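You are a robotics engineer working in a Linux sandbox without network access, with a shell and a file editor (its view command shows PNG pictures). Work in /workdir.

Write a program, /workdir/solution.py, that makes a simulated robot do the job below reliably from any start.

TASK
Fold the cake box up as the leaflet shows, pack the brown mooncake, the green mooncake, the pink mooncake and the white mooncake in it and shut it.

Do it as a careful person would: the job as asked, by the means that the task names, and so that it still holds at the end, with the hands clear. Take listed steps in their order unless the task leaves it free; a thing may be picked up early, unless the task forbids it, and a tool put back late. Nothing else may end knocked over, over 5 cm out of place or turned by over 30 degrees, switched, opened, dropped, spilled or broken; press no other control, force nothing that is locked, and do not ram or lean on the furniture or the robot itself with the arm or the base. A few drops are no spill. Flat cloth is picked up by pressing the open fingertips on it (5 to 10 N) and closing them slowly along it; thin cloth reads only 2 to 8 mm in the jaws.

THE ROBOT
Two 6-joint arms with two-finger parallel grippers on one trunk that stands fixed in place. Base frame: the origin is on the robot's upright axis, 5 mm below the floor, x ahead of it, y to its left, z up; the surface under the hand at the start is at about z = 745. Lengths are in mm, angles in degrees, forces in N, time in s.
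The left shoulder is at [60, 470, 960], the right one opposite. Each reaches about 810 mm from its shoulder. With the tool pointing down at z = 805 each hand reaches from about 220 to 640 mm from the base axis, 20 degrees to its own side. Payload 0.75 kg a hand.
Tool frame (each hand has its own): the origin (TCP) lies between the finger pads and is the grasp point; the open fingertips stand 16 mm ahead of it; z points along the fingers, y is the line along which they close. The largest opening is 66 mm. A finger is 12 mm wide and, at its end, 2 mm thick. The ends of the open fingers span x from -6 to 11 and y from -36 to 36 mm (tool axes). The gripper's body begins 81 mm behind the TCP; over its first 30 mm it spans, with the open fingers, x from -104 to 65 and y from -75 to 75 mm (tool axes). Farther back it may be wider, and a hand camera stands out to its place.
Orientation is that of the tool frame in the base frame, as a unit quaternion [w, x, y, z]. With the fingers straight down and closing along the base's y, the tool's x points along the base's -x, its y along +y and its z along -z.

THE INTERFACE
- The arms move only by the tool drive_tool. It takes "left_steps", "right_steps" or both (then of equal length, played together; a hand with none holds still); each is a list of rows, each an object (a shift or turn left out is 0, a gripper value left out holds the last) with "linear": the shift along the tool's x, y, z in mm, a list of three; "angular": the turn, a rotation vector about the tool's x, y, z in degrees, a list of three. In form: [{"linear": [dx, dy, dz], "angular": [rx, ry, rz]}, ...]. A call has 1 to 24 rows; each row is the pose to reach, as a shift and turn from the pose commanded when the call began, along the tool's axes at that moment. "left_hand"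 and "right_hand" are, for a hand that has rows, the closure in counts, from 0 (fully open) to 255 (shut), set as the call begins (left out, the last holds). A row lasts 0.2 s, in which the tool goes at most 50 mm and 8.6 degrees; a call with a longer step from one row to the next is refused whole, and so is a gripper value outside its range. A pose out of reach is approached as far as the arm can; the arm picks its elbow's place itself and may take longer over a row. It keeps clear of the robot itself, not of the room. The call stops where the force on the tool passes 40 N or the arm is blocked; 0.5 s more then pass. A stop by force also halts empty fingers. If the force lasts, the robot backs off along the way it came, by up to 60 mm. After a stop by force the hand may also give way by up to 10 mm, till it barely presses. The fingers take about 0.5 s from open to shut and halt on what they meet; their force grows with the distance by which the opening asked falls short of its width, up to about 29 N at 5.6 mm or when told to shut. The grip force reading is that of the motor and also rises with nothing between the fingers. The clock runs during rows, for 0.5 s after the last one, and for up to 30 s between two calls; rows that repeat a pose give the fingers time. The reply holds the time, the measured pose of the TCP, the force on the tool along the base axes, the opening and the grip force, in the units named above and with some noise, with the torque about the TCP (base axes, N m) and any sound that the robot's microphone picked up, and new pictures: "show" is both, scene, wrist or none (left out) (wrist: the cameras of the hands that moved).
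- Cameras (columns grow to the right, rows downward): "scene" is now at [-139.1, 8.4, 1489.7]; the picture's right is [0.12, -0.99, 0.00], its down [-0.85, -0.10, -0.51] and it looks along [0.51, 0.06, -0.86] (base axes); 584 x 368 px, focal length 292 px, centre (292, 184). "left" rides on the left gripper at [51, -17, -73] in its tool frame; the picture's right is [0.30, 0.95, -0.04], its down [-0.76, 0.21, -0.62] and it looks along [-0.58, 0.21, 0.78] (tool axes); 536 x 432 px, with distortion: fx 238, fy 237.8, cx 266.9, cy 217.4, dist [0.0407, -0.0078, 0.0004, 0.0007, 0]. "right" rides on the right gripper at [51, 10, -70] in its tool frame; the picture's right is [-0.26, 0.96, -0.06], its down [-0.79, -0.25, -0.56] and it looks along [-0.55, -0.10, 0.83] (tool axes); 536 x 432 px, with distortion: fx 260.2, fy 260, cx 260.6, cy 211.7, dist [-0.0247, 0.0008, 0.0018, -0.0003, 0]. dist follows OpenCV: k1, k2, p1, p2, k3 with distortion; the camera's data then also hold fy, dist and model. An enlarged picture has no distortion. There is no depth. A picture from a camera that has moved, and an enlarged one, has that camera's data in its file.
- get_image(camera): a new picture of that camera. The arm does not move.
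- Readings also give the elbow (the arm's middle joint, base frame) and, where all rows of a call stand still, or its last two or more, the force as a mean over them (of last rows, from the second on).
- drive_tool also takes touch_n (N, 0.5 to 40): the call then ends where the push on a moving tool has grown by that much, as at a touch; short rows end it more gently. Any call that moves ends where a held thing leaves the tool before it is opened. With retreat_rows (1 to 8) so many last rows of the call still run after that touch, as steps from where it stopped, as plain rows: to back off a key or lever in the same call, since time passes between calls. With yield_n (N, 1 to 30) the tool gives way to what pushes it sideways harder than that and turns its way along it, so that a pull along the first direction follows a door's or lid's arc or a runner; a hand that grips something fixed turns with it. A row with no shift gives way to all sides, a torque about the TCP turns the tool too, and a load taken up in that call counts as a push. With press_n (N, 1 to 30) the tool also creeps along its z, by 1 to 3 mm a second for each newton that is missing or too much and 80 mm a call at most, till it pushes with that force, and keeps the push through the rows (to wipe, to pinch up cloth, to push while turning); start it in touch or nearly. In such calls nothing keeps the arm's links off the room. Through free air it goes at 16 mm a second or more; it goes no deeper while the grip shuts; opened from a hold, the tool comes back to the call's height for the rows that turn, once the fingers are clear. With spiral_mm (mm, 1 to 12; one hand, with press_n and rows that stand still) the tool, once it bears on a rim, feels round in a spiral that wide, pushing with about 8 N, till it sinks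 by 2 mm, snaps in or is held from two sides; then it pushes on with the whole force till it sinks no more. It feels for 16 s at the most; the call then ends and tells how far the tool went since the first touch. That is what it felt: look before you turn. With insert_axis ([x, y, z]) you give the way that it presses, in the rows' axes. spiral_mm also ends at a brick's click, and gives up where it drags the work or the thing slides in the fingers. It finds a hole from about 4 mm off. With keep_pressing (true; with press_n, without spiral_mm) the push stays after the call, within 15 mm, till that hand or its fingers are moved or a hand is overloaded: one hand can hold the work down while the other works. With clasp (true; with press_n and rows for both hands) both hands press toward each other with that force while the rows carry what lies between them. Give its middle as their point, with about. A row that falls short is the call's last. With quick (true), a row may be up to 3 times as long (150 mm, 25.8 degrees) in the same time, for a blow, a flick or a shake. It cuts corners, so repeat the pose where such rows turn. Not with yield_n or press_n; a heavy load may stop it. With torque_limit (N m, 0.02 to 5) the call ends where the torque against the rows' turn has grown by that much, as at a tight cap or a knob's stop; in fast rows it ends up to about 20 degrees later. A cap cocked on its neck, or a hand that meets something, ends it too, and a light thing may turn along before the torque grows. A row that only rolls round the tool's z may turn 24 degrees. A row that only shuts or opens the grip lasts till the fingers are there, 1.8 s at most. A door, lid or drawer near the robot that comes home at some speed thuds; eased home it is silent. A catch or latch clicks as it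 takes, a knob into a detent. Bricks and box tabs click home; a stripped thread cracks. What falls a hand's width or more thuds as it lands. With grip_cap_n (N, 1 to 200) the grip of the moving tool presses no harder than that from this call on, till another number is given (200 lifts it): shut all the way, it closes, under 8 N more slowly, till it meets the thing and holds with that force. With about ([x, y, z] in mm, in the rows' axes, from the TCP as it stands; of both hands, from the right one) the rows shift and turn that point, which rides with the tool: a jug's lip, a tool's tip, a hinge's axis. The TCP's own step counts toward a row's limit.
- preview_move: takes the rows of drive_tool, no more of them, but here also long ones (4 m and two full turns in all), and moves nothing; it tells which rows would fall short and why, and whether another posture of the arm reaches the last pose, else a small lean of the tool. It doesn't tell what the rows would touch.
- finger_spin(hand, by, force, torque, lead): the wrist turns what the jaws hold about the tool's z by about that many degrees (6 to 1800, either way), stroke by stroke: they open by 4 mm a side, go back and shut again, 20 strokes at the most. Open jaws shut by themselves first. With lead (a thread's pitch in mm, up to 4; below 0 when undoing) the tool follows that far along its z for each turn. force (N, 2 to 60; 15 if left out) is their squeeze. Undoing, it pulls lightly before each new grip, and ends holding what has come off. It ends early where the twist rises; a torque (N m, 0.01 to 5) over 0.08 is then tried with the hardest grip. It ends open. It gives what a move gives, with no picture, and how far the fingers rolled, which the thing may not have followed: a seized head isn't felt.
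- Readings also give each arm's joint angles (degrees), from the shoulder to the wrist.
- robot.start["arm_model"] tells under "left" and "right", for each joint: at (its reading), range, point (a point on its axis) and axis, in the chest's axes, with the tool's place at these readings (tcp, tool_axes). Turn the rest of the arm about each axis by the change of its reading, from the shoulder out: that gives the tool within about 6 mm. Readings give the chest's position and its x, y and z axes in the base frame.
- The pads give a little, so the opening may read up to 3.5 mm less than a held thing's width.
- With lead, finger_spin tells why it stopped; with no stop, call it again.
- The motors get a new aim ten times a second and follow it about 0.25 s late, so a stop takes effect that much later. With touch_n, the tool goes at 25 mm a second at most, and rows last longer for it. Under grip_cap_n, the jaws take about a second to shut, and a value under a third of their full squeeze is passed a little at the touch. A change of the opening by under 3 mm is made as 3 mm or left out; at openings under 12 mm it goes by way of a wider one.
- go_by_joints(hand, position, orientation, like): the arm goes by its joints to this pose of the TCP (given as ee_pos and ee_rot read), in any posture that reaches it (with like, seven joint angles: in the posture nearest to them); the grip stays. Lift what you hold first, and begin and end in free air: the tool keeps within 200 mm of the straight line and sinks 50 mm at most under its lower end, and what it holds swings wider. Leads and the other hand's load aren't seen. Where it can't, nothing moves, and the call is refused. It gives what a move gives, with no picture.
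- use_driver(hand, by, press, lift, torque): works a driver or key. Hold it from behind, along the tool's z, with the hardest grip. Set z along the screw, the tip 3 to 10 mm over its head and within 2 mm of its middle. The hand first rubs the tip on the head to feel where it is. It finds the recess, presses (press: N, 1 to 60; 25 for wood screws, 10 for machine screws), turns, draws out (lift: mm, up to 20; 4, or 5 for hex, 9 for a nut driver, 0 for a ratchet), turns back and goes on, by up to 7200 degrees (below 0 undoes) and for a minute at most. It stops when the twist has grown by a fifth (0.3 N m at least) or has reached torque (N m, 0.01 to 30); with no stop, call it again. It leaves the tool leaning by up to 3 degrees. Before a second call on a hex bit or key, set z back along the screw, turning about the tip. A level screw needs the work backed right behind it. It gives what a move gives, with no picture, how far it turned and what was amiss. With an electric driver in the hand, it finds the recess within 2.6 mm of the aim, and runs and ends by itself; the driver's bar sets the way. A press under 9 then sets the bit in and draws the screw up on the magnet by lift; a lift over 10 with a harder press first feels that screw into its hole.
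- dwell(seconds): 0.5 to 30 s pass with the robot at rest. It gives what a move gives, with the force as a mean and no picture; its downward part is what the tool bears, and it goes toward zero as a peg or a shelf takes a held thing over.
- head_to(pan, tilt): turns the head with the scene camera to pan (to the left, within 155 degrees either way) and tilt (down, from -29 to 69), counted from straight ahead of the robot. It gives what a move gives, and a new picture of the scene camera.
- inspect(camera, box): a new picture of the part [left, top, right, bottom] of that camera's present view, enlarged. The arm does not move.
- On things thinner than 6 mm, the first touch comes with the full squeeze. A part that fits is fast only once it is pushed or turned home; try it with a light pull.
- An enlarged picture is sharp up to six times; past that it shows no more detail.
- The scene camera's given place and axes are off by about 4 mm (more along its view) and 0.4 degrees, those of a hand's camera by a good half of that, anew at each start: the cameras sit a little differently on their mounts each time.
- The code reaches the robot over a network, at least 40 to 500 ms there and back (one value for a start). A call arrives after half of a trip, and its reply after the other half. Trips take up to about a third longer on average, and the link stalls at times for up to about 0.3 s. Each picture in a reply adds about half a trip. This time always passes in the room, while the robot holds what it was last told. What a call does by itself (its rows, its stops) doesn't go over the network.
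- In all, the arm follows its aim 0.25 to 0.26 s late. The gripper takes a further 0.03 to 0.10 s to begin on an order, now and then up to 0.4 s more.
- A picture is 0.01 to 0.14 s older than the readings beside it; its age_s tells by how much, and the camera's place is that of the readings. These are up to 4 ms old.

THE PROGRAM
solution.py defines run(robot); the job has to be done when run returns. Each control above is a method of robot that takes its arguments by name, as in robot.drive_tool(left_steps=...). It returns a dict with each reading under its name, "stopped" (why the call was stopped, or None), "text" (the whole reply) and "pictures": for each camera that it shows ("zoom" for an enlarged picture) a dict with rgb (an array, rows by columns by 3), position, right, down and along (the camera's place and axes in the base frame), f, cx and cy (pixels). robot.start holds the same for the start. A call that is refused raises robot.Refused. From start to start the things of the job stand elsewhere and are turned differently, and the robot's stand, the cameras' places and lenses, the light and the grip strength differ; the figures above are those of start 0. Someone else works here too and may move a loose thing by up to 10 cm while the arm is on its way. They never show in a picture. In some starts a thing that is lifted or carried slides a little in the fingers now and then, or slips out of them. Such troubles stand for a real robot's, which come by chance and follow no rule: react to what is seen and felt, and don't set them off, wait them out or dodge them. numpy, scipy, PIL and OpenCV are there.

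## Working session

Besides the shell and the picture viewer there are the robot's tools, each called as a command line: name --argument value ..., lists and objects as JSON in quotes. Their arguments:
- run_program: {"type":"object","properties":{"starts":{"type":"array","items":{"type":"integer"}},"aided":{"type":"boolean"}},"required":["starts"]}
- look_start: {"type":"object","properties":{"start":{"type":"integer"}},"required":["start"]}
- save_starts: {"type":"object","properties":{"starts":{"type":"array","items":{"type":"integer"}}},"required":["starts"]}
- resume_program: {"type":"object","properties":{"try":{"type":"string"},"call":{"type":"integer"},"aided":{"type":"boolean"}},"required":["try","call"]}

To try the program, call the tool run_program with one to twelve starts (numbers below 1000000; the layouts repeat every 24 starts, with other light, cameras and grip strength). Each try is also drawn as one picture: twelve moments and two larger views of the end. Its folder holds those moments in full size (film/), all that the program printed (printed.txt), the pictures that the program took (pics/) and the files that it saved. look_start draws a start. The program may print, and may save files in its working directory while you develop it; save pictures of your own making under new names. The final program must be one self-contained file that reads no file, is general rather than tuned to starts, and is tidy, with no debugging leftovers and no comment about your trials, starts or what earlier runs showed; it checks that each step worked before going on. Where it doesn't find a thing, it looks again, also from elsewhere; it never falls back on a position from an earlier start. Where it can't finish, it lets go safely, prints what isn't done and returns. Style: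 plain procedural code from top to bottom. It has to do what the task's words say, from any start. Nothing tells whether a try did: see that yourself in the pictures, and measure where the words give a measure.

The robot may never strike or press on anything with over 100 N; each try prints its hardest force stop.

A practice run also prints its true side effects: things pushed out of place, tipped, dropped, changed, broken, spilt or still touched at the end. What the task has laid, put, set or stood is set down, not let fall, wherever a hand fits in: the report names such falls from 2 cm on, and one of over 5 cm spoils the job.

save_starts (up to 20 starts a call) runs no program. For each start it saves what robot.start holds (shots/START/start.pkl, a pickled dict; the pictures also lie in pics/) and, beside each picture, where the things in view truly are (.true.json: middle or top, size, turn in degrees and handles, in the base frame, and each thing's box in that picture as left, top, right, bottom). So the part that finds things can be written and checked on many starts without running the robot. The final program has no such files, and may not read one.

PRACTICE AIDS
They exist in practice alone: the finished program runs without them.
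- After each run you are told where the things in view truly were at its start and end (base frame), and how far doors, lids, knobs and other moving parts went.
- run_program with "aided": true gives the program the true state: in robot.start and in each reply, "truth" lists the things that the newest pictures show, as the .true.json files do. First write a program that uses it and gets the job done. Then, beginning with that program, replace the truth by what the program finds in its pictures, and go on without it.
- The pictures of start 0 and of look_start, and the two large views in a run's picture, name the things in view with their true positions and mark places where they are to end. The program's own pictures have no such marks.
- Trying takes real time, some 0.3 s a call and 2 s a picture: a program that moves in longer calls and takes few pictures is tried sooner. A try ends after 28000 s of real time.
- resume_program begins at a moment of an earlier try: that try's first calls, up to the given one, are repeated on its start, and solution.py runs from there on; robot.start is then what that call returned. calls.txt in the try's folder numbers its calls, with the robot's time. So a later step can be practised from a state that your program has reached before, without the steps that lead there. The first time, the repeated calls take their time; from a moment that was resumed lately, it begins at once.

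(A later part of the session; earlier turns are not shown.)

View /tmp/a.png

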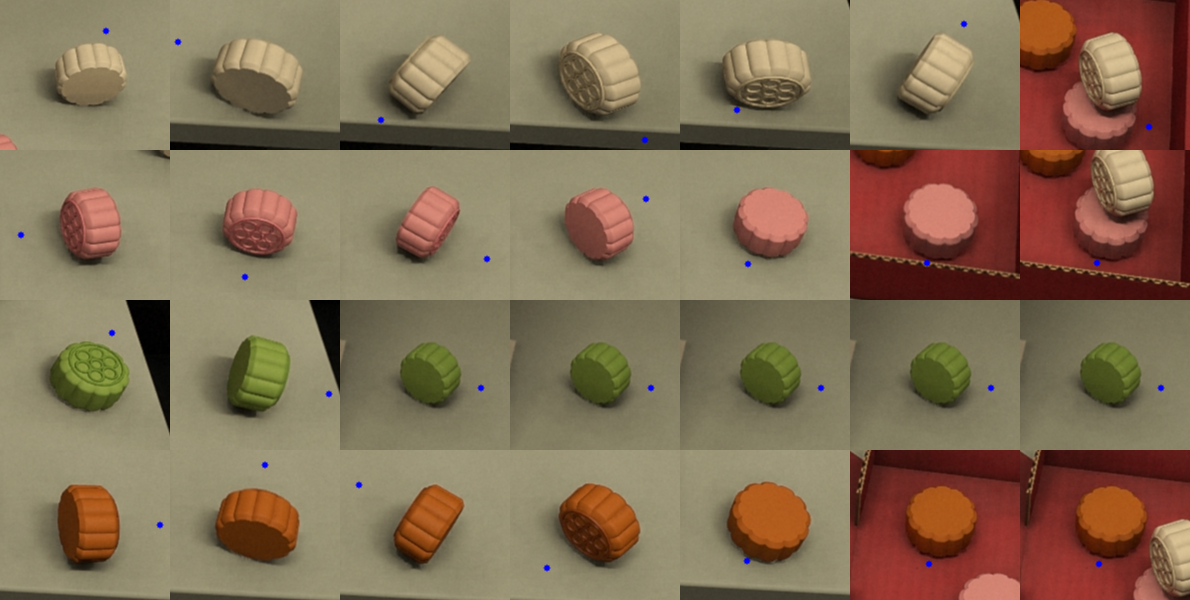

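```bash
cd /workdir && wc -l src/*.py && cat src/a_geom.py src/b_motion.py
```

```text
  204 src/a_geom.py
  229 src/b_motion.py
  159 src/c_vision.py
  286 src/d_look.py
  157 src/e_cakes.py
  388 src/f_fold.py
   40 src/g_run.py
 1463 total
"""Folds the roll-end cake box, packs the four mooncakes and shuts it.

Lengths are in mm, angles in degrees, forces in N. Poses are 4 x 4 matrices. The box frame has its origin
on the middle of the box's floor, with y toward the lid and z up. A hand's pose is that of the point
between its fingertips.
"""
from contextlib import suppress
from itertools import product

import cv2
import numpy as np
from scipy.optimize import least_squares, linear_sum_assignment
from scipy.spatial.transform import Rotation

X, Y, Z = np.eye(3)
HANDS = ("left", "right")
SIDE = {"left": 1, "right": -1}

# What the program knows of the robot and the work; run() fills it.
S = {}


# ---------------------------------------------------------------- geometry

def unit(v):
    return np.asarray(v, float) / np.linalg.norm(v)


def sin(a):
    return np.sin(np.radians(a))


def cos(a):
    return np.cos(np.radians(a))


def bearing(x, y):
    return np.degrees(np.arctan2(y, x))


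def rot(axis, angle):
    return cv2.Rodrigues(unit(axis) * np.radians(angle))[0]


def pose(R, p):
    T = np.eye(4)
    T[:3, :3], T[:3, 3] = R, p
    return T


def shift(p):
    return pose(np.eye(3), p)


def inv(T):
    return np.linalg.inv(T)


def at(T, points):
    return np.asarray(points, float) @ T[:3, :3].T + T[:3, 3]


def twist(v):
    """The pose of a shift v[:3] and a rotation vector v[3:]."""
    return pose(cv2.Rodrigues(np.radians(v[3:]))[0], v[:3])


def untwist(T):
    return np.r_[T[:3, 3], Rotation.from_matrix(T[:3, :3]).as_rotvec(degrees=True)]


def between(A, B, u):
    return A @ twist(u * untwist(inv(A) @ B))


def apart(A, B):
    """Distance and angle between two poses."""
    return np.linalg.norm(untwist(inv(A) @ B).reshape(2, 3), axis=1)


def level(x, y, z, turn):
    return pose(rot(Z, turn), [x, y, z])


def heading(T):
    return bearing(T[0, 0], T[1, 0])


# ---------------------------------------------------------------- the box

def mirrored(half):
    return half + [(-x, y) for x, y in reversed(half)]


def box_panels():
    """Each panel's parent, a point of its crease, the direction away from the crease, and its flat outline."""
    rows = {
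        "floor": (None, (0, 0), Y, mirrored([(86.5, -76.6), (86.5, 76.6)])),
        "front wall": ("floor", (0, -76.6), -Y, mirrored([(88.5, -127.5), (88.5, -76.6)])),
        "wall top": ("front wall", (0, -127.5), -Y, mirrored([(84, -134.3), (84.4, -127.5)])),
        "inner wall": ("wall top", (0, -134.3), -Y, mirrored(
            [(29.7, -183.5), (32.7, -186.5), (63, -186.5), (66, -183.5), (81, -183.5), (84, -134.3)])),
        "back wall": ("floor", (0, 76.6), Y, mirrored([(86.7, 76.6), (86.7, 127.5)])),
        "lid": ("back wall", (0, 127.5), Y, mirrored([(82.6, 127.5), (82.6, 271)])),
        "lid flap": ("lid", (0, 271), Y, mirrored([(77, 271), (65.3, 313)])),
    }
    side = [(86.5, -73.1), (138, -73.1), (138, 73.1), (86.5, 73.1)]
    ear = [(136, 73.1), (136, 112.5), (126, 132.5), (90.3, 132.5), (90.3, 73.1)]
    wing = [(82.1, 135), (91, 136.5), (99, 141.5), (108, 151), (117, 164.5), (125.3, 181), (125.3, 247), (82.1, 265)]
    for name, s in (("left", -1), ("right", 1)):
        rows[name + " side"] = ("floor", (86.5 * s, 0), s * X, np.multiply(side, (s, 1)))
        rows[name + " wing"] = ("lid", (82.1 * s, 214), s * X, np.multiply(wing, (s, 1)))
        for end, t in ((" front ear", -1), (" back ear", 1)):
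            rows[name + end] = (name + " side", (86.5 * s, 73.1 * t), t * Y, np.multiply(ear, (s, t)))
    panels = {}
    for name, (parent, crease, out, outline) in rows.items():
        outline = np.array(outline, np.float32)
        if cv2.contourArea(outline, True) < 0:
            outline = outline[::-1].copy()
        panels[name] = {"parent": parent, "crease": np.r_[crease, -CARD / 2], "out": out, "outline": outline}
    return panels


CARD = 3
PANELS = box_panels()


def on_blank(p):
    return any(cv2.pointPolygonTest(q["outline"], (float(p[0]), float(p[1])), False) >= 0 for q in PANELS.values())


def panel_edges(name):
    """The ends and the outward normal of each edge of a flat panel."""
    corners = np.pad(PANELS[name]["outline"].astype(float), ((0, 0), (0, 1)))
    return [(a, b, unit(np.cross(b - a, Z))) for a, b in zip(corners, np.roll(corners, -1, 0))]


def panel_faces(name):
    """The corners, normal and redness of each face of a flat panel; cut edges are not red."""
    edges = panel_edges(name)
    top = np.array([a for a, _, _ in edges])
    rims = [(np.array([a, b, b - CARD * Z, a - CARD * Z]), n, 1 if on_blank((a + b + n) / 2) else .45)
            for a, b, n in edges]
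    return rims + [(top, Z, 1), (top - CARD * Z, -Z, 1)]


FACES = {name: panel_faces(name) for name in PANELS}


def folded(name, angles):
    """The motion that takes a panel from the flat blank to its place at these fold angles."""
    panel = PANELS[name]
    if panel["parent"] is None:
        return np.eye(4)
    R = rot([panel["out"][1], -panel["out"][0], 0], angles[name])
    return folded(panel["parent"], angles) @ pose(R, panel["crease"] - R @ panel["crease"])


# ---------------------------------------------------------------- the arms

TIP = shift([2.5, 0, 16])
DOWN = np.diag([-1., 1, -1])


def shoulder(hand):
    return np.array([60., 470 * SIDE[hand], 960])


def forward(hand, q):
    """The tool's pose, the elbow and the wrist at six joint angles."""
    s = SIDE[hand]
    upper = rot(Z, -s * q[0]) @ rot(Y, q[1])
    fore = upper @ rot(Y, q[2] - 90)
    R = fore @ rot(X, -s * q[3]) @ rot(Y, q[4]) @ rot(X, -s * q[5]) @ rot(Y, 90)
    elbow = shoulder(hand) + upper @ [59.55, 0, 300]
    wrist = elbow + 300 * fore[:, 0]
    return pose(R, wrist + 199.7 * R[:, 2]), elbow, wrist


def joints_for(hand, T):
    """The six joint angles for a tool pose; beyond reach, those of the stretched arm."""
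    s = SIDE[hand]
    w = at(T, [0, 0, -199.7]) - shoulder(hand)
    a, b = 305.85, 300
    d = min(np.linalg.norm(w), a + b - 1e-3)
    swing, rise = bearing(w[0], w[1]), bearing(np.hypot(w[0], w[1]), w[2])
    upper = 78.773 - rise - np.degrees(np.arccos((a * a + d * d - b * b) / (2 * a * d)))
    fore = np.degrees(np.arccos((b * b + d * d - a * a) / (2 * b * d))) - rise
    M = (rot(Z, swing) @ rot(Y, fore)).T @ T[:3, :3] @ rot(Y, -90)
    return np.array([-s * swing, upper, fore + 90 - upper, -s * bearing(-M[2, 0], M[1, 0]),
                     np.degrees(np.arccos(np.clip(M[0, 0], -1, 1))), -s * bearing(M[0, 2], M[0, 1])])


def reachable(hand, T):
    """Whether the fingertips can take this pose in the base frame with a margin at every joint."""
    q = joints_for(hand, T @ inv(TIP))
    inside = np.all(q > [-100, -30, 36, -85, 25, -165]) and np.all(q < [100, 66, 140, 85, 121, 165])
    return inside and forward(hand, q)[2][0] > 200


def tool(azimuth, tilt, roll=0):
    """The fingers pointing down, tipped toward an azimuth and rolled about themselves."""
    return rot(Z, azimuth) @ rot(Y, -tilt) @ DOWN @ rot(Z, roll)


# ---------------------------------------------------------------- moving

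# Stiffness of the joints, in N m a radian.
STIFFNESS = np.array([65, 255, 240, 78, 37, 10.4])
JOINT_RANGE = [-174, -100, 8, -174, -104, -174], [174, 69.5, 175, 174, 125, 174]


def read_pose(hand):
    w, x, y, z = S["reply"][hand + "_ee_rot"]
    return pose(Rotation.from_quat([x, y, z, w]).as_matrix(), S["reply"][hand + "_ee_pos"])


def read_joints(hand):
    """The joint angles, finer than they are reported."""
    T = read_pose(hand)
    T[:3, :3] = between(T, forward(hand, np.delete(S["reply"][hand + "_joint angles"], 2))[0], .5)[:3, :3]
    return joints_for(hand, T)


def opening(hand):
    return S["reply"][hand + "_finger_gap"]


def stand(hand, errors):
    """How the arm as a whole sits off its nominal place."""
    return shift(shoulder(hand)) @ twist(errors[6:12]) @ shift(-shoulder(hand))


def true_pose(hand, q, errors):
    """The tool's pose at these joint readings, given the errors of the joints, the stand and the camera."""
    return stand(hand, errors) @ forward(hand, q + errors[:6])[0]


def readings_for(hand, T):
    """The joint readings at which the fingertips truly take a pose in the box frame."""
    errors = S["errors"][hand]
    return joints_for(hand, inv(stand(hand, errors)) @ S["box"] @ T @ inv(TIP)) - errors[:6]


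def here(hand):
    return inv(S["box"]) @ true_pose(hand, read_joints(hand), S["errors"][hand]) @ TIP


def slack(hand, q):
    """The least and the most by which each joint rests off its command, from weight and friction."""
    T, elbow, wrist = forward(hand, q)
    e, f, t = np.diff([shoulder(hand), elbow, wrist, T[:3, 3]], axis=0) @ rot(Z, -SIDE[hand] * q[0])[:, 0]
    return (np.array([-.31, -.05 + .0013 * e + .0007 * f, .08, -.1, -.05 + .0015 * t, -.28]),
            np.array([.31, .2 + .005 * e + .0026 * f + .001 * t, .62 + .0013 * f, .1, .18 + .0015 * t, .22]))


def give(hand, q, force):
    """How far the joints give when the fingertips push with this force."""
    p = np.array([at(forward(hand, q + e)[0], TIP[:3, 3]) for e in np.eye(7, 6) * .01])
    return np.degrees((p[:6] - p[6]) / np.radians(.01) / 1000 @ force / STIFFNESS)


def subdivide(ways, mm, deg):
    """Splits the hands' equally long lists of poses into steps of at most mm and deg, without the first pose."""
    steps = {hand: [] for hand in ways}
    for legs in zip(*(zip(way, way[1:]) for way in ways.values())):
        count = int(max(np.max(apart(A, B) / (mm, deg)) for A, B in legs)) + 1
        for hand, (A, B) in zip(ways, legs):
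            steps[hand] += [between(A, B, (k + 1) / count) for k in range(count)]
    return steps


def padded(ways):
    count = max(len(way) for way in ways.values())
    return {hand: way + way[-1:] * (count - len(way)) for hand, way in ways.items()}


def drive(commands, gaps, rest, **options):
    """Plays tool poses in the base frame and rest rows after them; returns why it was stopped, or None."""
    rows = subdivide(padded({hand: [S["command"][hand]] + way for hand, way in commands.items()}), 48, 8.4)
    rows = {hand: way + way[-1:] * rest for hand, way in rows.items()}
    for hand, gap in gaps.items():
        options[hand + "_hand"] = round(255 * (1 - float(np.clip(gap / 66, 0, 1))))
    for first in range(0, max(map(len, rows.values())), 24):
        for hand, way in rows.items():
            steps = [untwist(inv(S["command"][hand]) @ T).tolist() for T in way[first:first + 24]]
            options[hand + "_steps"] = [{"linear": v[:3], "angular": v[3:]} for v in steps]
        reply = S["reply"] = S["robot"].drive_tool(**options)
        S["command"].update({hand: way[first:first + 24][-1] for hand, way in rows.items()})
        S["clicks"] += reply["text"].count("click")
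        if reply["stopped"] or "out of reach" in reply["text"]:
            return reply["stopped"] or "a pose was out of reach"
    return None


def commands_for(hand, way, force):
    """The commands that make the soft arm follow a way in the box frame and come to push with this force."""
    before = S["push"][hand]
    ramp = int(np.linalg.norm(force - before) / 4.01) + 1
    last = read_joints(hand)
    low, high = slack(hand, last)
    lag = np.clip((high - last + joints_for(hand, S["command"][hand])) / (high - low), 0, 1)
    commands = []
    for k, T in enumerate(way + way[-1:] * (ramp - len(way))):
        q = readings_for(hand, T)
        lag, last = np.clip(lag + (q - last) / .15, 0, 1), q
        low, high = slack(hand, q)
        lead = give(hand, q, S["box"][:3, :3] @ (before + (force - before) * min(1, (k + 1) / ramp)))
        q = q + lead - high + np.clip(lag + lead / .3, 0, 1) * (high - low)
        commands.append(forward(hand, np.clip(q, *JOINT_RANGE))[0])
    S["aim"][hand], S["push"][hand] = S["box"] @ way[-1], force
    return commands


def move_both(ways, gaps=None, forces=None, mm=30, deg=6, rest=0, loaded=False, **options):
    """Moves the hands through lists of poses in the box frame, by at most mm and deg a row.

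    A stop raises RuntimeError. The exception is card that slides out of the jaws, as it is meant to in folding:
    then both hands take up their aims and forces again.
    """
    steps = subdivide(padded({hand: [here(hand)] + way for hand, way in ways.items()}), mm, deg) if ways else {}
    commands = {hand: [S["command"][hand]] for hand in gaps or {}}
    for hand, way in steps.items():
        commands[hand] = commands_for(hand, way, (forces or {}).get(hand, 0 * Z))
    for _ in range(4):
        stop = drive(commands, gaps or {}, rest, **options)
        if stop is None:
            return
        forces, S["push"] = S["push"], {hand: 0 * Z for hand in HANDS}
        for hand in HANDS:
            q = read_joints(hand)
            S["command"][hand] = forward(hand, q - np.mean(slack(hand, q), 0))[0]
            S["adrift"].add(hand)
        if loaded or "left the tool" not in stop:
            break
        steps = subdivide({hand: [here(hand), inv(S["box"]) @ S["aim"][hand]] for hand in HANDS}, min(mm, 10), deg)
        commands = {hand: commands_for(hand, steps[hand], forces[hand]) for hand in HANDS}
    raise RuntimeError(stop)


def move(hand, *way, gap=None, press=0, **options):
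    """Moves one hand through poses in the box frame, pressing down with so many newtons."""
    move_both({hand: list(way)} if way else {}, None if gap is None else {hand: gap}, {hand: -press * Z}, **options)


def swing(hand, T, **options):
    """Goes to a pose through free air, with every joint turning evenly."""
    errors = S["errors"][hand]
    way = np.linspace(read_joints(hand), readings_for(hand, T), 7)[1:]
    move(hand, *(inv(S["box"]) @ true_pose(hand, q, errors) @ TIP for q in way), mm=45, deg=8, **options)


def jump(hand, T):
    """Sends the tool to a pose in the base frame outright, so that its command is known exactly."""
    x, y, z, w = Rotation.from_matrix(T[:3, :3]).as_quat().tolist()
    S["reply"] = S["robot"].go_by_joints(hand=hand, position=T[:3, 3].tolist(), orientation=[w, x, y, z],
                                         like=np.insert(joints_for(hand, T), 2, 0).tolist())
    S["command"][hand], S["aim"][hand], S["push"][hand] = T, S["box"] @ here(hand), 0 * Z
    S["adrift"].discard(hand)


def rise(hand, height=90, **options):
    """Lifts the fingertips clear of the box. After a stop, this is where the hand's command is set anew."""
    T = here(hand)
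    if T[2, 3] < height - 5:
        move(hand, shift((height - T[2, 3]) * Z) @ T, **options)
    if hand in S["adrift"]:
        jump(hand, shift(10 * Z) @ read_pose(hand))


def aside(hand):
    return pose(DOWN, [300, 560 * SIDE[hand], 980])


def safe_height():
    return max(120, box_points(S["angles"])[:, 2].max() + 30)


def park(*hands):
    """Takes the hands out of the scene camera's view, first away from each other."""
    for hand in hands:
        rise(hand, safe_height())
        if apart(here("left"), here("right"))[0] < 250:
            move(hand, shift(170 * SIDE[hand] * Y) @ here(hand))
        T = inv(S["box"]) @ aside(hand) @ TIP
        if apart(here(hand), T)[0] > 40:
            swing(hand, T)


def wait(seconds):
    S["reply"] = S["robot"].dwell(seconds=seconds)
    S["clicks"] += S["reply"]["text"].count("click")


def let_go(hand):
    """Eases the jaws open and draws the hand back from whatever it touches."""
    T = here(hand)
    for back, wider in ((6, 6), (45, 20)) if T[2, 3] < 100 else ():
        with suppress(RuntimeError):
            move(hand, T @ shift(-back * Z), gap=opening(hand) + wider, mm=10)


def attempt(hands, skill, *arguments):
    """Runs a skill and tells whether it ran through; if not, these hands let go, so that it can be tried again."""
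    try:
        skill(*arguments)
        return True
    except RuntimeError:
        for hand in hands:
            let_go(hand)
        return False


def facing(hand, p):
    """The direction from the hand's shoulder to a point, as an azimuth in the box frame."""
    return bearing(*(np.asarray(p) - at(inv(S["box"]), shoulder(hand)))[:2])


def astride(hand, p, direction):
    """The fingers pointing down at a point and closing along a direction, with the lesser roll of the wrist."""
    choices = [tool(bearing(*direction[:2]) + turn, 0) for turn in (-90, 90)]
    return min(choices, key=lambda R: abs(readings_for(hand, pose(R, p))[5]))


def leaned(hand, T):
    """The pose with the hand leaning toward its shoulder, as far as the arm needs to reach it."""
    axis = rot(Z, facing(hand, T[:3, 3])) @ -Y
    for angle in np.arange(0, 60, .5):
        U = pose(rot(axis, angle) @ T[:3, :3], T[:3, 3])
        if readings_for(hand, U)[2] > 46:
            break
    return U
```

```bash
cd /workdir && cat src/c_vision.py src/d_look.py
```

```text
# ---------------------------------------------------------------- seeing the box

def stated_pose(picture):
    u, _, vt = np.linalg.svd(np.stack([picture["right"], picture["down"], picture["along"]], 1))
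    return pose(u @ vt, picture["position"])


def pixels(picture, C, points):
    """Where points lie in a picture taken from the camera pose C."""
    d = (np.asarray(points, float) - C[:3, 3]) @ C[:3, :3]
    z = np.maximum(d[..., 2], 1)
    x, y = d[..., 0] / z, d[..., 1] / z
    if picture.get("dist") is not None:
        k1, k2, p1, p2, k3 = picture["dist"]
        r = np.minimum(x * x + y * y, 3.5)
        g = 1 + r * (k1 + r * (k2 + r * k3))
        x, y = x * g + 2 * p1 * x * y + p2 * (r + 2 * x * x), y * g + p1 * (r + 2 * y * y) + 2 * p2 * x * y
    uv = [picture["cx"] - .5 + picture["f"] * x, picture["cy"] - .5 + picture.get("fy", picture["f"]) * y]
    return np.clip(np.stack(uv, -1), -5000, 5000)


def sample(image, uv):
    return cv2.remap(image.astype(np.float32), uv.astype(np.float32), None, cv2.INTER_LINEAR)


def blur(image, sigma):
    return cv2.GaussianBlur(image, (0, 0), sigma)


def disc(radius):
    return cv2.getStructuringElement(cv2.MORPH_ELLIPSE, (2 * radius + 1, 2 * radius + 1))


def redness(picture):
    """How much each pixel looks like the card (0 to 1), and where the dark robot is not in the way."""
    red, green = (blur(picture["rgb"][..., k].astype(np.float32) + 1, .7) for k in (0, 1))
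    table = green >= np.percentile(green, 80)
    red, green = red / np.median(red[table]), green / np.median(green[table])
    card = np.clip((1 - green / red) / .58, 0, 1)
    dark = blur(red, 1) < np.where(blur(card, 1) < .5, .4, .12)
    dark = cv2.dilate(cv2.erode(dark.astype(np.uint8), disc(2)), disc(5))
    return card, 1 - dark.astype(np.float32)


def draw_box(picture, C, angles):
    """The redness and the shade that a camera at C, in the box frame, would see of the box at these fold angles."""
    height, width = picture["rgb"].shape[:2]
    nearness = np.zeros((2 * height, 2 * width), np.float32)
    image = np.dstack([nearness, nearness])
    f, centre = 2 * picture["f"], 2 * np.array([picture["cx"], picture["cy"]]) - .5
    for name, faces in FACES.items():
        T = inv(C) @ folded(name, angles)
        for corners, normal, value in faces:
            p, n = at(T, corners), T[:3, :3] @ normal
            if n @ p[0] > -10:
                continue
            uv = centre + f * p[:, :2] / p[:, 2:]
            u0, v0 = np.maximum(uv.min(0), 0).astype(int)
            u1, v1 = np.minimum(uv.max(0) + 2, nearness.shape[::-1]).astype(int)
            if u1 <= u0 or v1 <= v0:
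                continue
            face = np.zeros((v1 - v0, u1 - u0), np.uint8)
            cv2.fillPoly(face, [np.round((uv - (u0, v0)) * 16).astype(np.int32)], 1, shift=4)
            n = n / (n @ p[0])
            near = np.add.outer(np.float32(n[1] * (np.arange(v0, v1) - centre[1]) / f + n[2]),
                                np.float32(n[0] * (np.arange(u0, u1) - centre[0]) / f)) * face
            shade = value * min(.4 - .4 * C[2, :3] @ n, .55)
            image[v0:v1, u0:u1][near > nearness[v0:v1, u0:u1]] = value, shade
            np.maximum(nearness[v0:v1, u0:u1], near, out=nearness[v0:v1, u0:u1])
    return cv2.resize(image, (width, height), interpolation=cv2.INTER_AREA)


def fit_box(picture, C, hidden, B, angles, search):
    """Fits the box's place and fold angles to a scene picture; search maps panels to the range of angles to try.

    Returns the pose, the angles and the share of the box's area that the fit leaves unexplained.
    """
    card, clear = redness(picture)
    card = np.minimum(card / np.median(np.r_[card[card > .5], 1]), 1)
    red = blur(picture["rgb"][..., 0].astype(np.float32), .7)
    shade = .8 * card * np.clip(1 - red / np.percentile(np.r_[red[card > .7], 255], 75), 0, 1)
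    seen, names = np.float32(np.dstack([card, shade])), list(search)
    clear[hidden > 0] = 0
    x = np.array([B[0, 3], B[1, 3], heading(B)] + [angles[name] for name in names], float)
    steps = np.array([1, 1, .3] + [.5 if name in ("back wall", "lid") else 1.5 for name in names])

    def drawn(x):
        return draw_box(picture, inv(level(x[0], x[1], B[2, 3], x[2])) @ C, {**angles, **dict(zip(names, x[3:]))})

    def misfit(x, scale):
        d = (drawn(x) - seen) * clear[..., None]
        return blur(cv2.resize(d, None, fx=1 / scale, fy=1 / scale, interpolation=cv2.INTER_AREA), 1).ravel()

    def refine(x, count, scale):
        d = np.diag(steps * scale * .7)[:count]
        J = np.stack([misfit(x + e, scale) - misfit(x - e, scale) for e in d]) / 2
        H = J @ J.T + .3 / scale * np.eye(count)
        for _ in range(4):
            x = x - np.clip(np.linalg.solve(H, J @ misfit(x, scale)), -2, 2) @ d
        return x

    for scale in (16, 6, 2):
        for name, (low, high) in search.items():
            alone = np.r_[0, 0, 0, [other == name for other in names]]
            beyond = np.r_[0, 0, 0, [other in search and PANELS[other]["parent"] == name for other in names]]
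            for change in np.unique([alone, alone - beyond], axis=0)[::-1]:
                tried = [x + (angle - x @ alone) * change for angle in np.linspace(low, high, int(high - low) // 4 + 2)]
                x = min(tried, key=lambda x: np.sum(misfit(x, 1) ** 2))
        x = refine(x, 3, scale)
    for scale in (2, 1):
        x = refine(x, len(x), scale)
    box = drawn(x)[..., 0] * clear
    unexplained = np.sum((np.abs(box - card) > .5) * cv2.dilate(box, disc(8)) * clear) / (box.sum() + 1)
    return level(x[0], x[1], B[2, 3], x[2]), {**angles, **dict(zip(names, x[3:]))}, unexplained


def fit_camera(picture, C, angles, reach):
    """Fits a camera's pose in the box frame to the edges of the panels that lie flat, searched within reach pixels.

    Returns the pose and the weights of its errors, or None if too few edges are seen.
    """
    points = [(a + (b - a) * u, n) for name in PANELS if np.allclose(folded(name, angles), np.eye(4))
              for a, b, n in panel_edges(name) for u in np.arange(2, np.linalg.norm(b - a) - 1, 4) / np.linalg.norm(b - a)]
    points, normals = np.array([(p, n) for p, n in points if not on_blank(p + 5 * n)]).transpose(1, 0, 2)
    card, clear = redness(picture)
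    layers = np.dstack([picture["rgb"][..., 0].astype(float) - picture["rgb"][..., 1], card, clear])
    v = np.zeros(6)
    for width in np.r_[np.geomspace(reach, 3, 7), 3]:
        uv = pixels(picture, C @ twist(v), points)
        along = pixels(picture, C @ twist(v), points + np.cross(Z, normals)) - uv
        along /= np.linalg.norm(along, axis=1, keepdims=True) + 1e-9
        across = along[:, ::-1] * (-1, 1)
        t = np.arange(-width - 3, width + 3.1, .5)
        line = uv[:, None] + t[:, None] * across[:, None]
        tone, red, free = sum(sample(layers, line + k * along[:, None]) for k in (-1, 0, 1)).transpose(2, 0, 1) / 3
        t, drop = t[6:-6], tone[:, 4:-8] - tone[:, 8:-4]
        score = drop * (red[:, :-12] > .6) * (red[:, 12:] < .45) * (free[:, :-12] + free[:, 12:] > 1.99)
        score *= 1 - .5 * np.abs(t) / width
        k, i = np.arange(len(uv)), np.clip(score.argmax(1), 1, len(t) - 2)
        before, peak, after = drop[k, i - 1], drop[k, i], drop[k, i + 1]
        offset = t[i] + .25 * np.clip((before - after) / np.minimum(before - 2 * peak + after, -1e-3), -2, 2)
        found = score[k, i] > 8
        if found.sum() < 25:
            return None
        edge = (uv + offset[:, None] * across)[found]
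        prior = np.diag([15.] * 3 + [4.] * 3) ** 2
        for _ in range(4):
            r = [np.sum((pixels(picture, C @ twist(v + e), points[found]) - edge) * across[found], 1)
                 for e in np.eye(7, 6) * .01]
            J, r = (r[:6] - r[6]) / .01, r[6]
            weight = 1 / (1 + (5 * r / width) ** 2) * (3 / width) ** 2
            H = (J * weight) @ J.T + inv(prior)
            v = v - np.linalg.solve(H, J @ (weight * r) + inv(prior) @ v)
    if np.median(np.abs(r)) > .6:
        return None
    play = np.diag([.3] * 3 + [.1] * 3) * (picture.get("dist") is not None)
    return C @ twist(v), np.linalg.cholesky(inv(inv(H) + play ** 2)).T


def zoom(points):
    """An enlarged scene picture that holds these points of the base frame."""
    uv = pixels(S["scene"], stated_pose(S["scene"]), points)
    size = np.array(S["scene"]["rgb"].shape[1::-1])
    half = size * np.clip(np.max(np.ptp(uv, axis=0) / size), 1 / 6, 1) / 2
    middle = np.clip((uv.min(0) + uv.max(0)) / 2, half, size - half)
    box = np.r_[middle - half, middle + half].round().astype(int).tolist()
    return S["robot"].inspect(camera="scene", box=box)["pictures"]["zoom"]


def camera(name, q, errors):
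    """The true pose of the scene camera, or of a hand's camera at the joint readings q."""
    if name == "scene":
        return S["mount"][name] @ twist(errors[name])
    return true_pose(name, q, errors[name]) @ S["mount"][name] @ twist(errors[name][12:])


def box_points(angles):
    """Points along the edges of all panels, in the box frame."""
    return np.vstack([at(folded(name, angles), np.vstack([np.linspace(a, b, 6) for a, b, _ in panel_edges(name)]))
                      for name in PANELS])


def plane(xs, ys, z):
    return np.stack([*np.meshgrid(xs, ys), np.full((len(ys), len(xs)), z)], -1)


def locate(picture, C, angles):
    """Finds roughly where the box lies, folded at these angles, in a whole scene picture; tells whether it did."""
    card, clear = redness(picture)
    middle, eye = S["box"][:3, 3], C[:3, 3]
    points = plane(np.arange(-100, 1100, 6), np.arange(-800, 1000, 6), middle[2])
    evidence = sample((card - .5) * clear, pixels(picture, C, points))
    matches = []
    for turn in heading(S["box"]) + (np.arange(-45, 46, 3) if any(angles.values()) else np.arange(-180, 180, 3)):
        shape = np.zeros((111, 111), np.float32)
        for name, faces in FACES.items():
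            rays = at(level(*middle, turn) @ folded(name, angles), faces[-1][0]) - eye
            outline = eye + rays * (middle[2] - eye[2]) / rays[:, 2:] - middle
            cv2.fillPoly(shape, [np.int32(outline[:, :2] / 6 + 55.5)], 1)
        _, score, _, (i, j) = cv2.minMaxLoc(cv2.filter2D(evidence, -1, shape / shape.sum()))
        matches.append((score, *points[j, i], turn))
    if max(matches)[0] > .25:
        S["box"] = level(*max(matches)[1:])
    return max(matches)[0] > .25


def hiding(picture, C):
    """Where the arms and the cakes may hide the box in a scene picture."""
    balls = [(p - 10 * Z, 32) for p in S["cakes"].values()]
    for hand in HANDS:
        T, elbow, wrist = forward(hand, read_joints(hand))
        links = np.linspace([shoulder(hand), elbow, wrist], [elbow, wrist, at(T, -110 * Z)], 12)
        balls += [(p, 42) for p in links.reshape(-1, 3)]
    hidden = np.zeros(picture["rgb"].shape[:2], np.uint8)
    for p, radius in balls:
        size = radius * picture["f"] / max(at(inv(C), p)[2], 100)
        cv2.circle(hidden, pixels(picture, C, p).astype(int), int(size), 1, -1)
    return hidden


def look(search=None):
    """Measures where the box is and how it is folded; search maps panels to the range their angle may be in.

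    If that doesn't explain the picture, the box is sought on the whole table, and then at any fold angles.
    """
    search, C = search or {}, camera("scene", None, S["errors"])
    expected = S["angles"] | {name: np.mean(span) for name, span in search.items()}
    anyhow = {name: (-24, 112) for name in expected if expected[name]}
    for spans in (search, search, search, anyhow | search, search | anyhow):
        picture = zoom(at(S["box"], 1.15 * np.r_[box_points(expected), [[110, 0, 60], [-110, 0, 0]]]))
        B, angles, S["misfit"] = fit_box(picture, C, hiding(picture, C), S["box"], expected, spans)
        moved = apart(B, S["box"])[0]
        if S["misfit"] < .12 and moved < 30:
            S["box"], S["angles"] = B, angles
            return picture
        if S["misfit"] < .12:
            S["box"] = B
        else:
            locate(S["robot"].get_image(camera="scene")["pictures"]["scene"], C, expected)
    raise RuntimeError("the box doesn't look as it should")


def find_blank():
    """Turns the head till it sees the flat blank."""
    for pan, tilt in ((10, 52), (25, 52), (-10, 52)):
        S["reply"] = S["robot"].head_to(pan=pan, tilt=tilt)
        S["scene"] = S["reply"]["pictures"]["scene"]
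        S["mount"]["scene"] = stated_pose(S["scene"])
        if locate(S["scene"], S["mount"]["scene"], S["angles"]):
            return
    raise RuntimeError("the flat blank isn't to be seen")


# ---------------------------------------------------------------- calibration

# Likely errors of an arm (joints, stand, camera) and of the scene camera.
ARM_ERRORS = [1.2, .6, .6, 3, 2, 3] + [5, 2.5, 2, .25, .25, .01] + [2, 2, 3.5, .25, .25, .25]
SCENE_ERRORS = [4, 4, 7, .4, .4, .4]


def viewpoints(hand, count):
    """Varied poses above the blank, in the base frame, from which the hand's camera sees it."""
    chance = np.random.default_rng(len(S["views"]))
    eye = inv(TIP) @ S["mount"][hand]
    middle, poses = at(S["box"], [0, 60 * SIDE[hand] - 40, 0]), []
    for k in range(20000):
        R = rot([*chance.normal(size=2), 0], chance.uniform(0, 35)) @ tool(-50 * SIDE[hand], 10, chance.uniform(-160, 160))
        sight = R @ eye[:3, 2]
        p = middle + chance.normal(size=3) * (50, 50, 0) - sight * chance.uniform(180, 320 + .03 * k) - R @ eye[:3, 3]
        clear = p[2] > S["box"][2, 3] + 70 and 300 < p[0] < S["box"][0, 3] + 60
        if clear and sight[2] < -.45 and reachable(hand, pose(R, p)):
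            poses.append(pose(R, p))
        if len(poses) == count:
            break
    return sorted(poses, key=lambda T: joints_for(hand, T @ inv(TIP))[5])


def calibrate(reach):
    """Shows the flat blank to all three cameras, and fits their errors and the arms' to all views so far."""
    views, places = S["views"], S["places"]
    pictures = [("scene", None, look())]
    for hand in HANDS:
        rise(hand, 100)
        for T in viewpoints(hand, 10):
            swing(hand, inv(S["box"]) @ T, gap=66, rest=1, show="wrist")
            pictures.append((hand, read_joints(hand), S["reply"]["pictures"][hand]))
        park(hand)
        if not places:
            mounts = [untwist(inv(S["mount"][hand]) @ inv(forward(hand, q)[0]) @ stated_pose(picture))
                      for name, q, picture in pictures if name == hand]
            S["mount"][hand] = S["mount"][hand] @ twist(np.mean(mounts, 0))
    before = S["box"]
    pictures.append(("scene", None, look()))
    if apart(before, S["box"])[0] > 4:
        return False
    for name, q, picture in pictures:
        if name != "scene":
            q = (q + joints_for(name, stated_pose(picture) @ inv(S["mount"][name]))) / 2
        fit = fit_camera(picture, inv(S["box"]) @ camera(name, q, S["errors"]), S["angles"], reach)
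        fit = fit and fit_camera(picture, fit[0], S["angles"], 4)
        if fit:
            views.append((name, q, len(places), *fit))
    places.append([*S["box"][:2, 3], heading(S["box"])])
    spread = np.array(2 * ARM_ERRORS + SCENE_ERRORS)

    def unpack(x):
        boxes = [level(u, v, x[42], turn) for u, v, turn in x[43:].reshape(-1, 3)]
        return {"left": x[:18], "right": x[18:36], "scene": x[36:42]}, boxes

    def misses(x):
        errors, boxes = unpack(x)
        return np.concatenate([x[:42] / spread] + [weights @ untwist(inv(boxes[k] @ C) @ camera(name, q, errors))
                                                   for name, q, k, C, weights in views])

    guess = np.r_[S["errors"]["left"], S["errors"]["right"], S["errors"]["scene"], S["box"][2, 3], np.ravel(places)]
    S["errors"], boxes = unpack(least_squares(misses, guess, loss="soft_l1", x_scale="jac", ftol=1e-5).x)
    S["box"] = boxes[-1]
    return all(sum(view[0] == name for view in views) >= least for name, least in (("left", 6), ("right", 6), ("scene", 1)))


# ---------------------------------------------------------------- seeing the table and the cakes

# The cakes' colours, as the logarithms of red over green and blue over green against the table's.
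CAKES = {"brown": (.75, -.6), "green": (-.2, -.55), "pink": (.45, .1), "white": (.03, -.03)}
CAKE_TOP = 23
TABLE_X, TABLE_Y = np.arange(150, 850, 2), np.arange(-560, 700, 2)


def directions(image, grain):
    """The doubled direction of an image's edges, as two layers, where they stand out from the grain."""
    ways = np.atleast_3d((np.gradient(image, axis=1) + 1j * np.gradient(image, axis=0)) ** 2).mean(2)
    return np.float32(np.dstack([ways.real, ways.imag]) / (abs(ways)[..., None] + grain ** 2) + .01)


def match(image, pattern):
    return cv2.matchTemplate(image, pattern, cv2.TM_CCORR_NORMED)


def flower(radius, turn):
    """The pattern pressed into a mooncake's top, at a pixel a millimetre: its dark lines, and their directions."""
    k = (np.arange(-22, 23) + 1j * np.arange(-22, 23)[:, None]) / radius
    rings = [(0, .76), (0, .14)] + [(.43 * np.exp(1j * np.radians(turn + a)), .2) for a in range(0, 360, 60)]
    near = np.array([np.exp(-(abs(k - c) - r) ** 2 * radius ** 2 / 2.7) for c, r in rings], np.float32)
    ways = sum(line * np.exp(2j * np.angle(k - c)) for line, (c, _) in zip(near, rings))
    lines, ways = -near.max(0), np.float32(np.dstack([ways.real, ways.imag]))
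    return lines - blur(lines, 2), ways - blur(ways, 4)


FLOWERS = [flower(radius, turn) for radius in (22.5, 24, 25.5, 27) for turn in range(0, 60, 10)]


def find_flowers(picture, C, low, high):
    """The mooncakes' tops between two corners in the base frame, as pairs of a score and a point."""
    points = plane(np.arange(low[0], high[0], .5), np.arange(low[1], high[1], .5), S["box"][2, 3] + CAKE_TOP)
    grey = np.log(picture["rgb"].mean(2) + 20)
    grey, fine = cv2.split(blur(sample(np.dstack([grey, grey - blur(grey, 2.5)]), pixels(picture, C, points)), .6))
    lines = np.tanh((blur(grey, 1) - blur(grey, 4)) / .06)[::2, ::2] + np.float32(.01)
    ways = blur(directions(fine, .005), 1.6)[::2, ::2]
    # Close up, in the hand's shadow, the pattern shows as relief more than as dark lines.
    relief = .4 if picture.get("dist") is None else .75
    score = np.pad(np.max([(1 - relief) * match(lines, a) + relief * match(ways, b) for a, b in FLOWERS], 0), 22)
    found = []
    while score.max() > .26:
        _, best, _, (i, j) = cv2.minMaxLoc(score)
        found.append((best, points[2 * j, 2 * i]))
        cv2.circle(score, (i, j), 40, 0, -1)
    return found


def map_table(pictures, C):
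    """Finds the bare part of the table, and its outline, in scene pictures."""
    points = plane(TABLE_X, TABLE_Y, S["box"][2, 3] - CARD)
    top = np.zeros(points.shape[:2] + (5,), np.float32)
    for picture in pictures:
        uv = pixels(picture, C, points)
        seen = sample(np.ones(picture["rgb"].shape[:2]), uv) > .999
        top[seen] = np.dstack([sample(blur(picture["rgb"].astype(np.float32), .7), uv),
                               sample(np.dstack(redness(picture)), uv)])[seen]
    tone = blur(np.log(top[..., :3] + 20), 1)
    smooth = np.linalg.norm(np.gradient(tone, axis=(0, 1)), axis=0).max(2) < .022
    count, patches = cv2.connectedComponents(cv2.erode(np.uint8(smooth & (top[..., 3] < .4)), disc(8)))
    beside = (np.linalg.norm(points - S["box"][:3, 3], axis=2) < 330) & (top[..., 4] > .5) & (patches > 0)
    beside &= np.ptp(tone - np.median(tone[beside], 0), axis=2) < .12
    S["bare"] = cv2.dilate(np.uint8(np.bincount(patches[beside], minlength=count)[patches] > 1500), disc(8))
    S["table"] = hull(np.r_[S["table"], points[S["bare"] > 0, :2]])


def add_cakes(cakes, picture, C):
    """Adds a picture's cakes to a list of scores, points and colours; keeps the four best that lie apart."""
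    tone = np.dstack([np.log(picture["rgb"] + 20.), np.ones(picture["rgb"].shape[:2])])
    points = plane(TABLE_X, TABLE_Y, S["box"][2, 3])
    table = sample(tone, pixels(picture, C, points))
    seen = (S["bare"] > 0) & (table[..., 3] > .999)
    if not seen.any():
        return cakes
    for score, p in find_flowers(picture, C, points[seen].min(0) - 60, points[seen].max(0) + 60):
        top = sample(tone, pixels(picture, C, p + plane(np.arange(-12, 13), np.arange(-12, 13), 0)))
        red, green, blue, unseen = top.mean((0, 1)) - np.median(table[seen], 0)
        if inside(S["table"], p) > -30 and unseen > -.001:
            cakes.append((score, p, np.array([red - green, blue - green])))
    best = []
    for cake in sorted(cakes, key=lambda cake: -cake[0]):
        if all(np.linalg.norm(cake[1] - other[1]) > 38 for other in best):
            best.append(cake)
    return best[:4]


def survey():
    """With the arms aside, finds the box, the table and the cakes; the hands' cameras seek those that are missing."""
    park(*HANDS)
    look()
    C, z = camera("scene", None, S["errors"]), S["box"][2, 3]
    pictures = [zoom([(x, y, z) for x in (230, 780) for y in ys]) for ys in ((130, 650), (-440, 200))]
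    map_table(pictures, C)
    cakes = []
    for picture in pictures:
        cakes = add_cakes(cakes, picture, C)
    for hand in reversed(HANDS):
        for x, y in ((500, 380), (500, 100), (330, 60), (330, 340)):
            if len(cakes) < len(CAKES):
                T = pose(tool(0, -10), [x, y * SIDE[hand], z + safe_height() + 20])
                swing(hand, inv(S["box"]) @ T, gap=66, rest=1, show="wrist")
                cakes = add_cakes(cakes, S["reply"]["pictures"][hand], camera(hand, read_joints(hand), S["errors"]))
        park(hand)
    unlike = [[np.linalg.norm(cake[2] - colour) for colour in CAKES.values()] for cake in cakes]
    S["cakes"] = {list(CAKES)[j]: cakes[i][1] for i, j in zip(*linear_sum_assignment(np.reshape(unlike, (-1, 4))))}


def hull(points):
    return cv2.convexHull(np.float32(points[:, :2]))[:, 0]


def inside(outline, p):
    """How far a point lies inside an outline; negative outside."""
    return cv2.pointPolygonTest(outline, (float(p[0]), float(p[1])), True)


def table_edge(x, y, direction):
    """Where one leaves the table on going from a point in a direction."""
    p = np.array([x, y, 0.])
    while inside(S["table"], p) > 0:
        p += 2 * direction
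    return p
```

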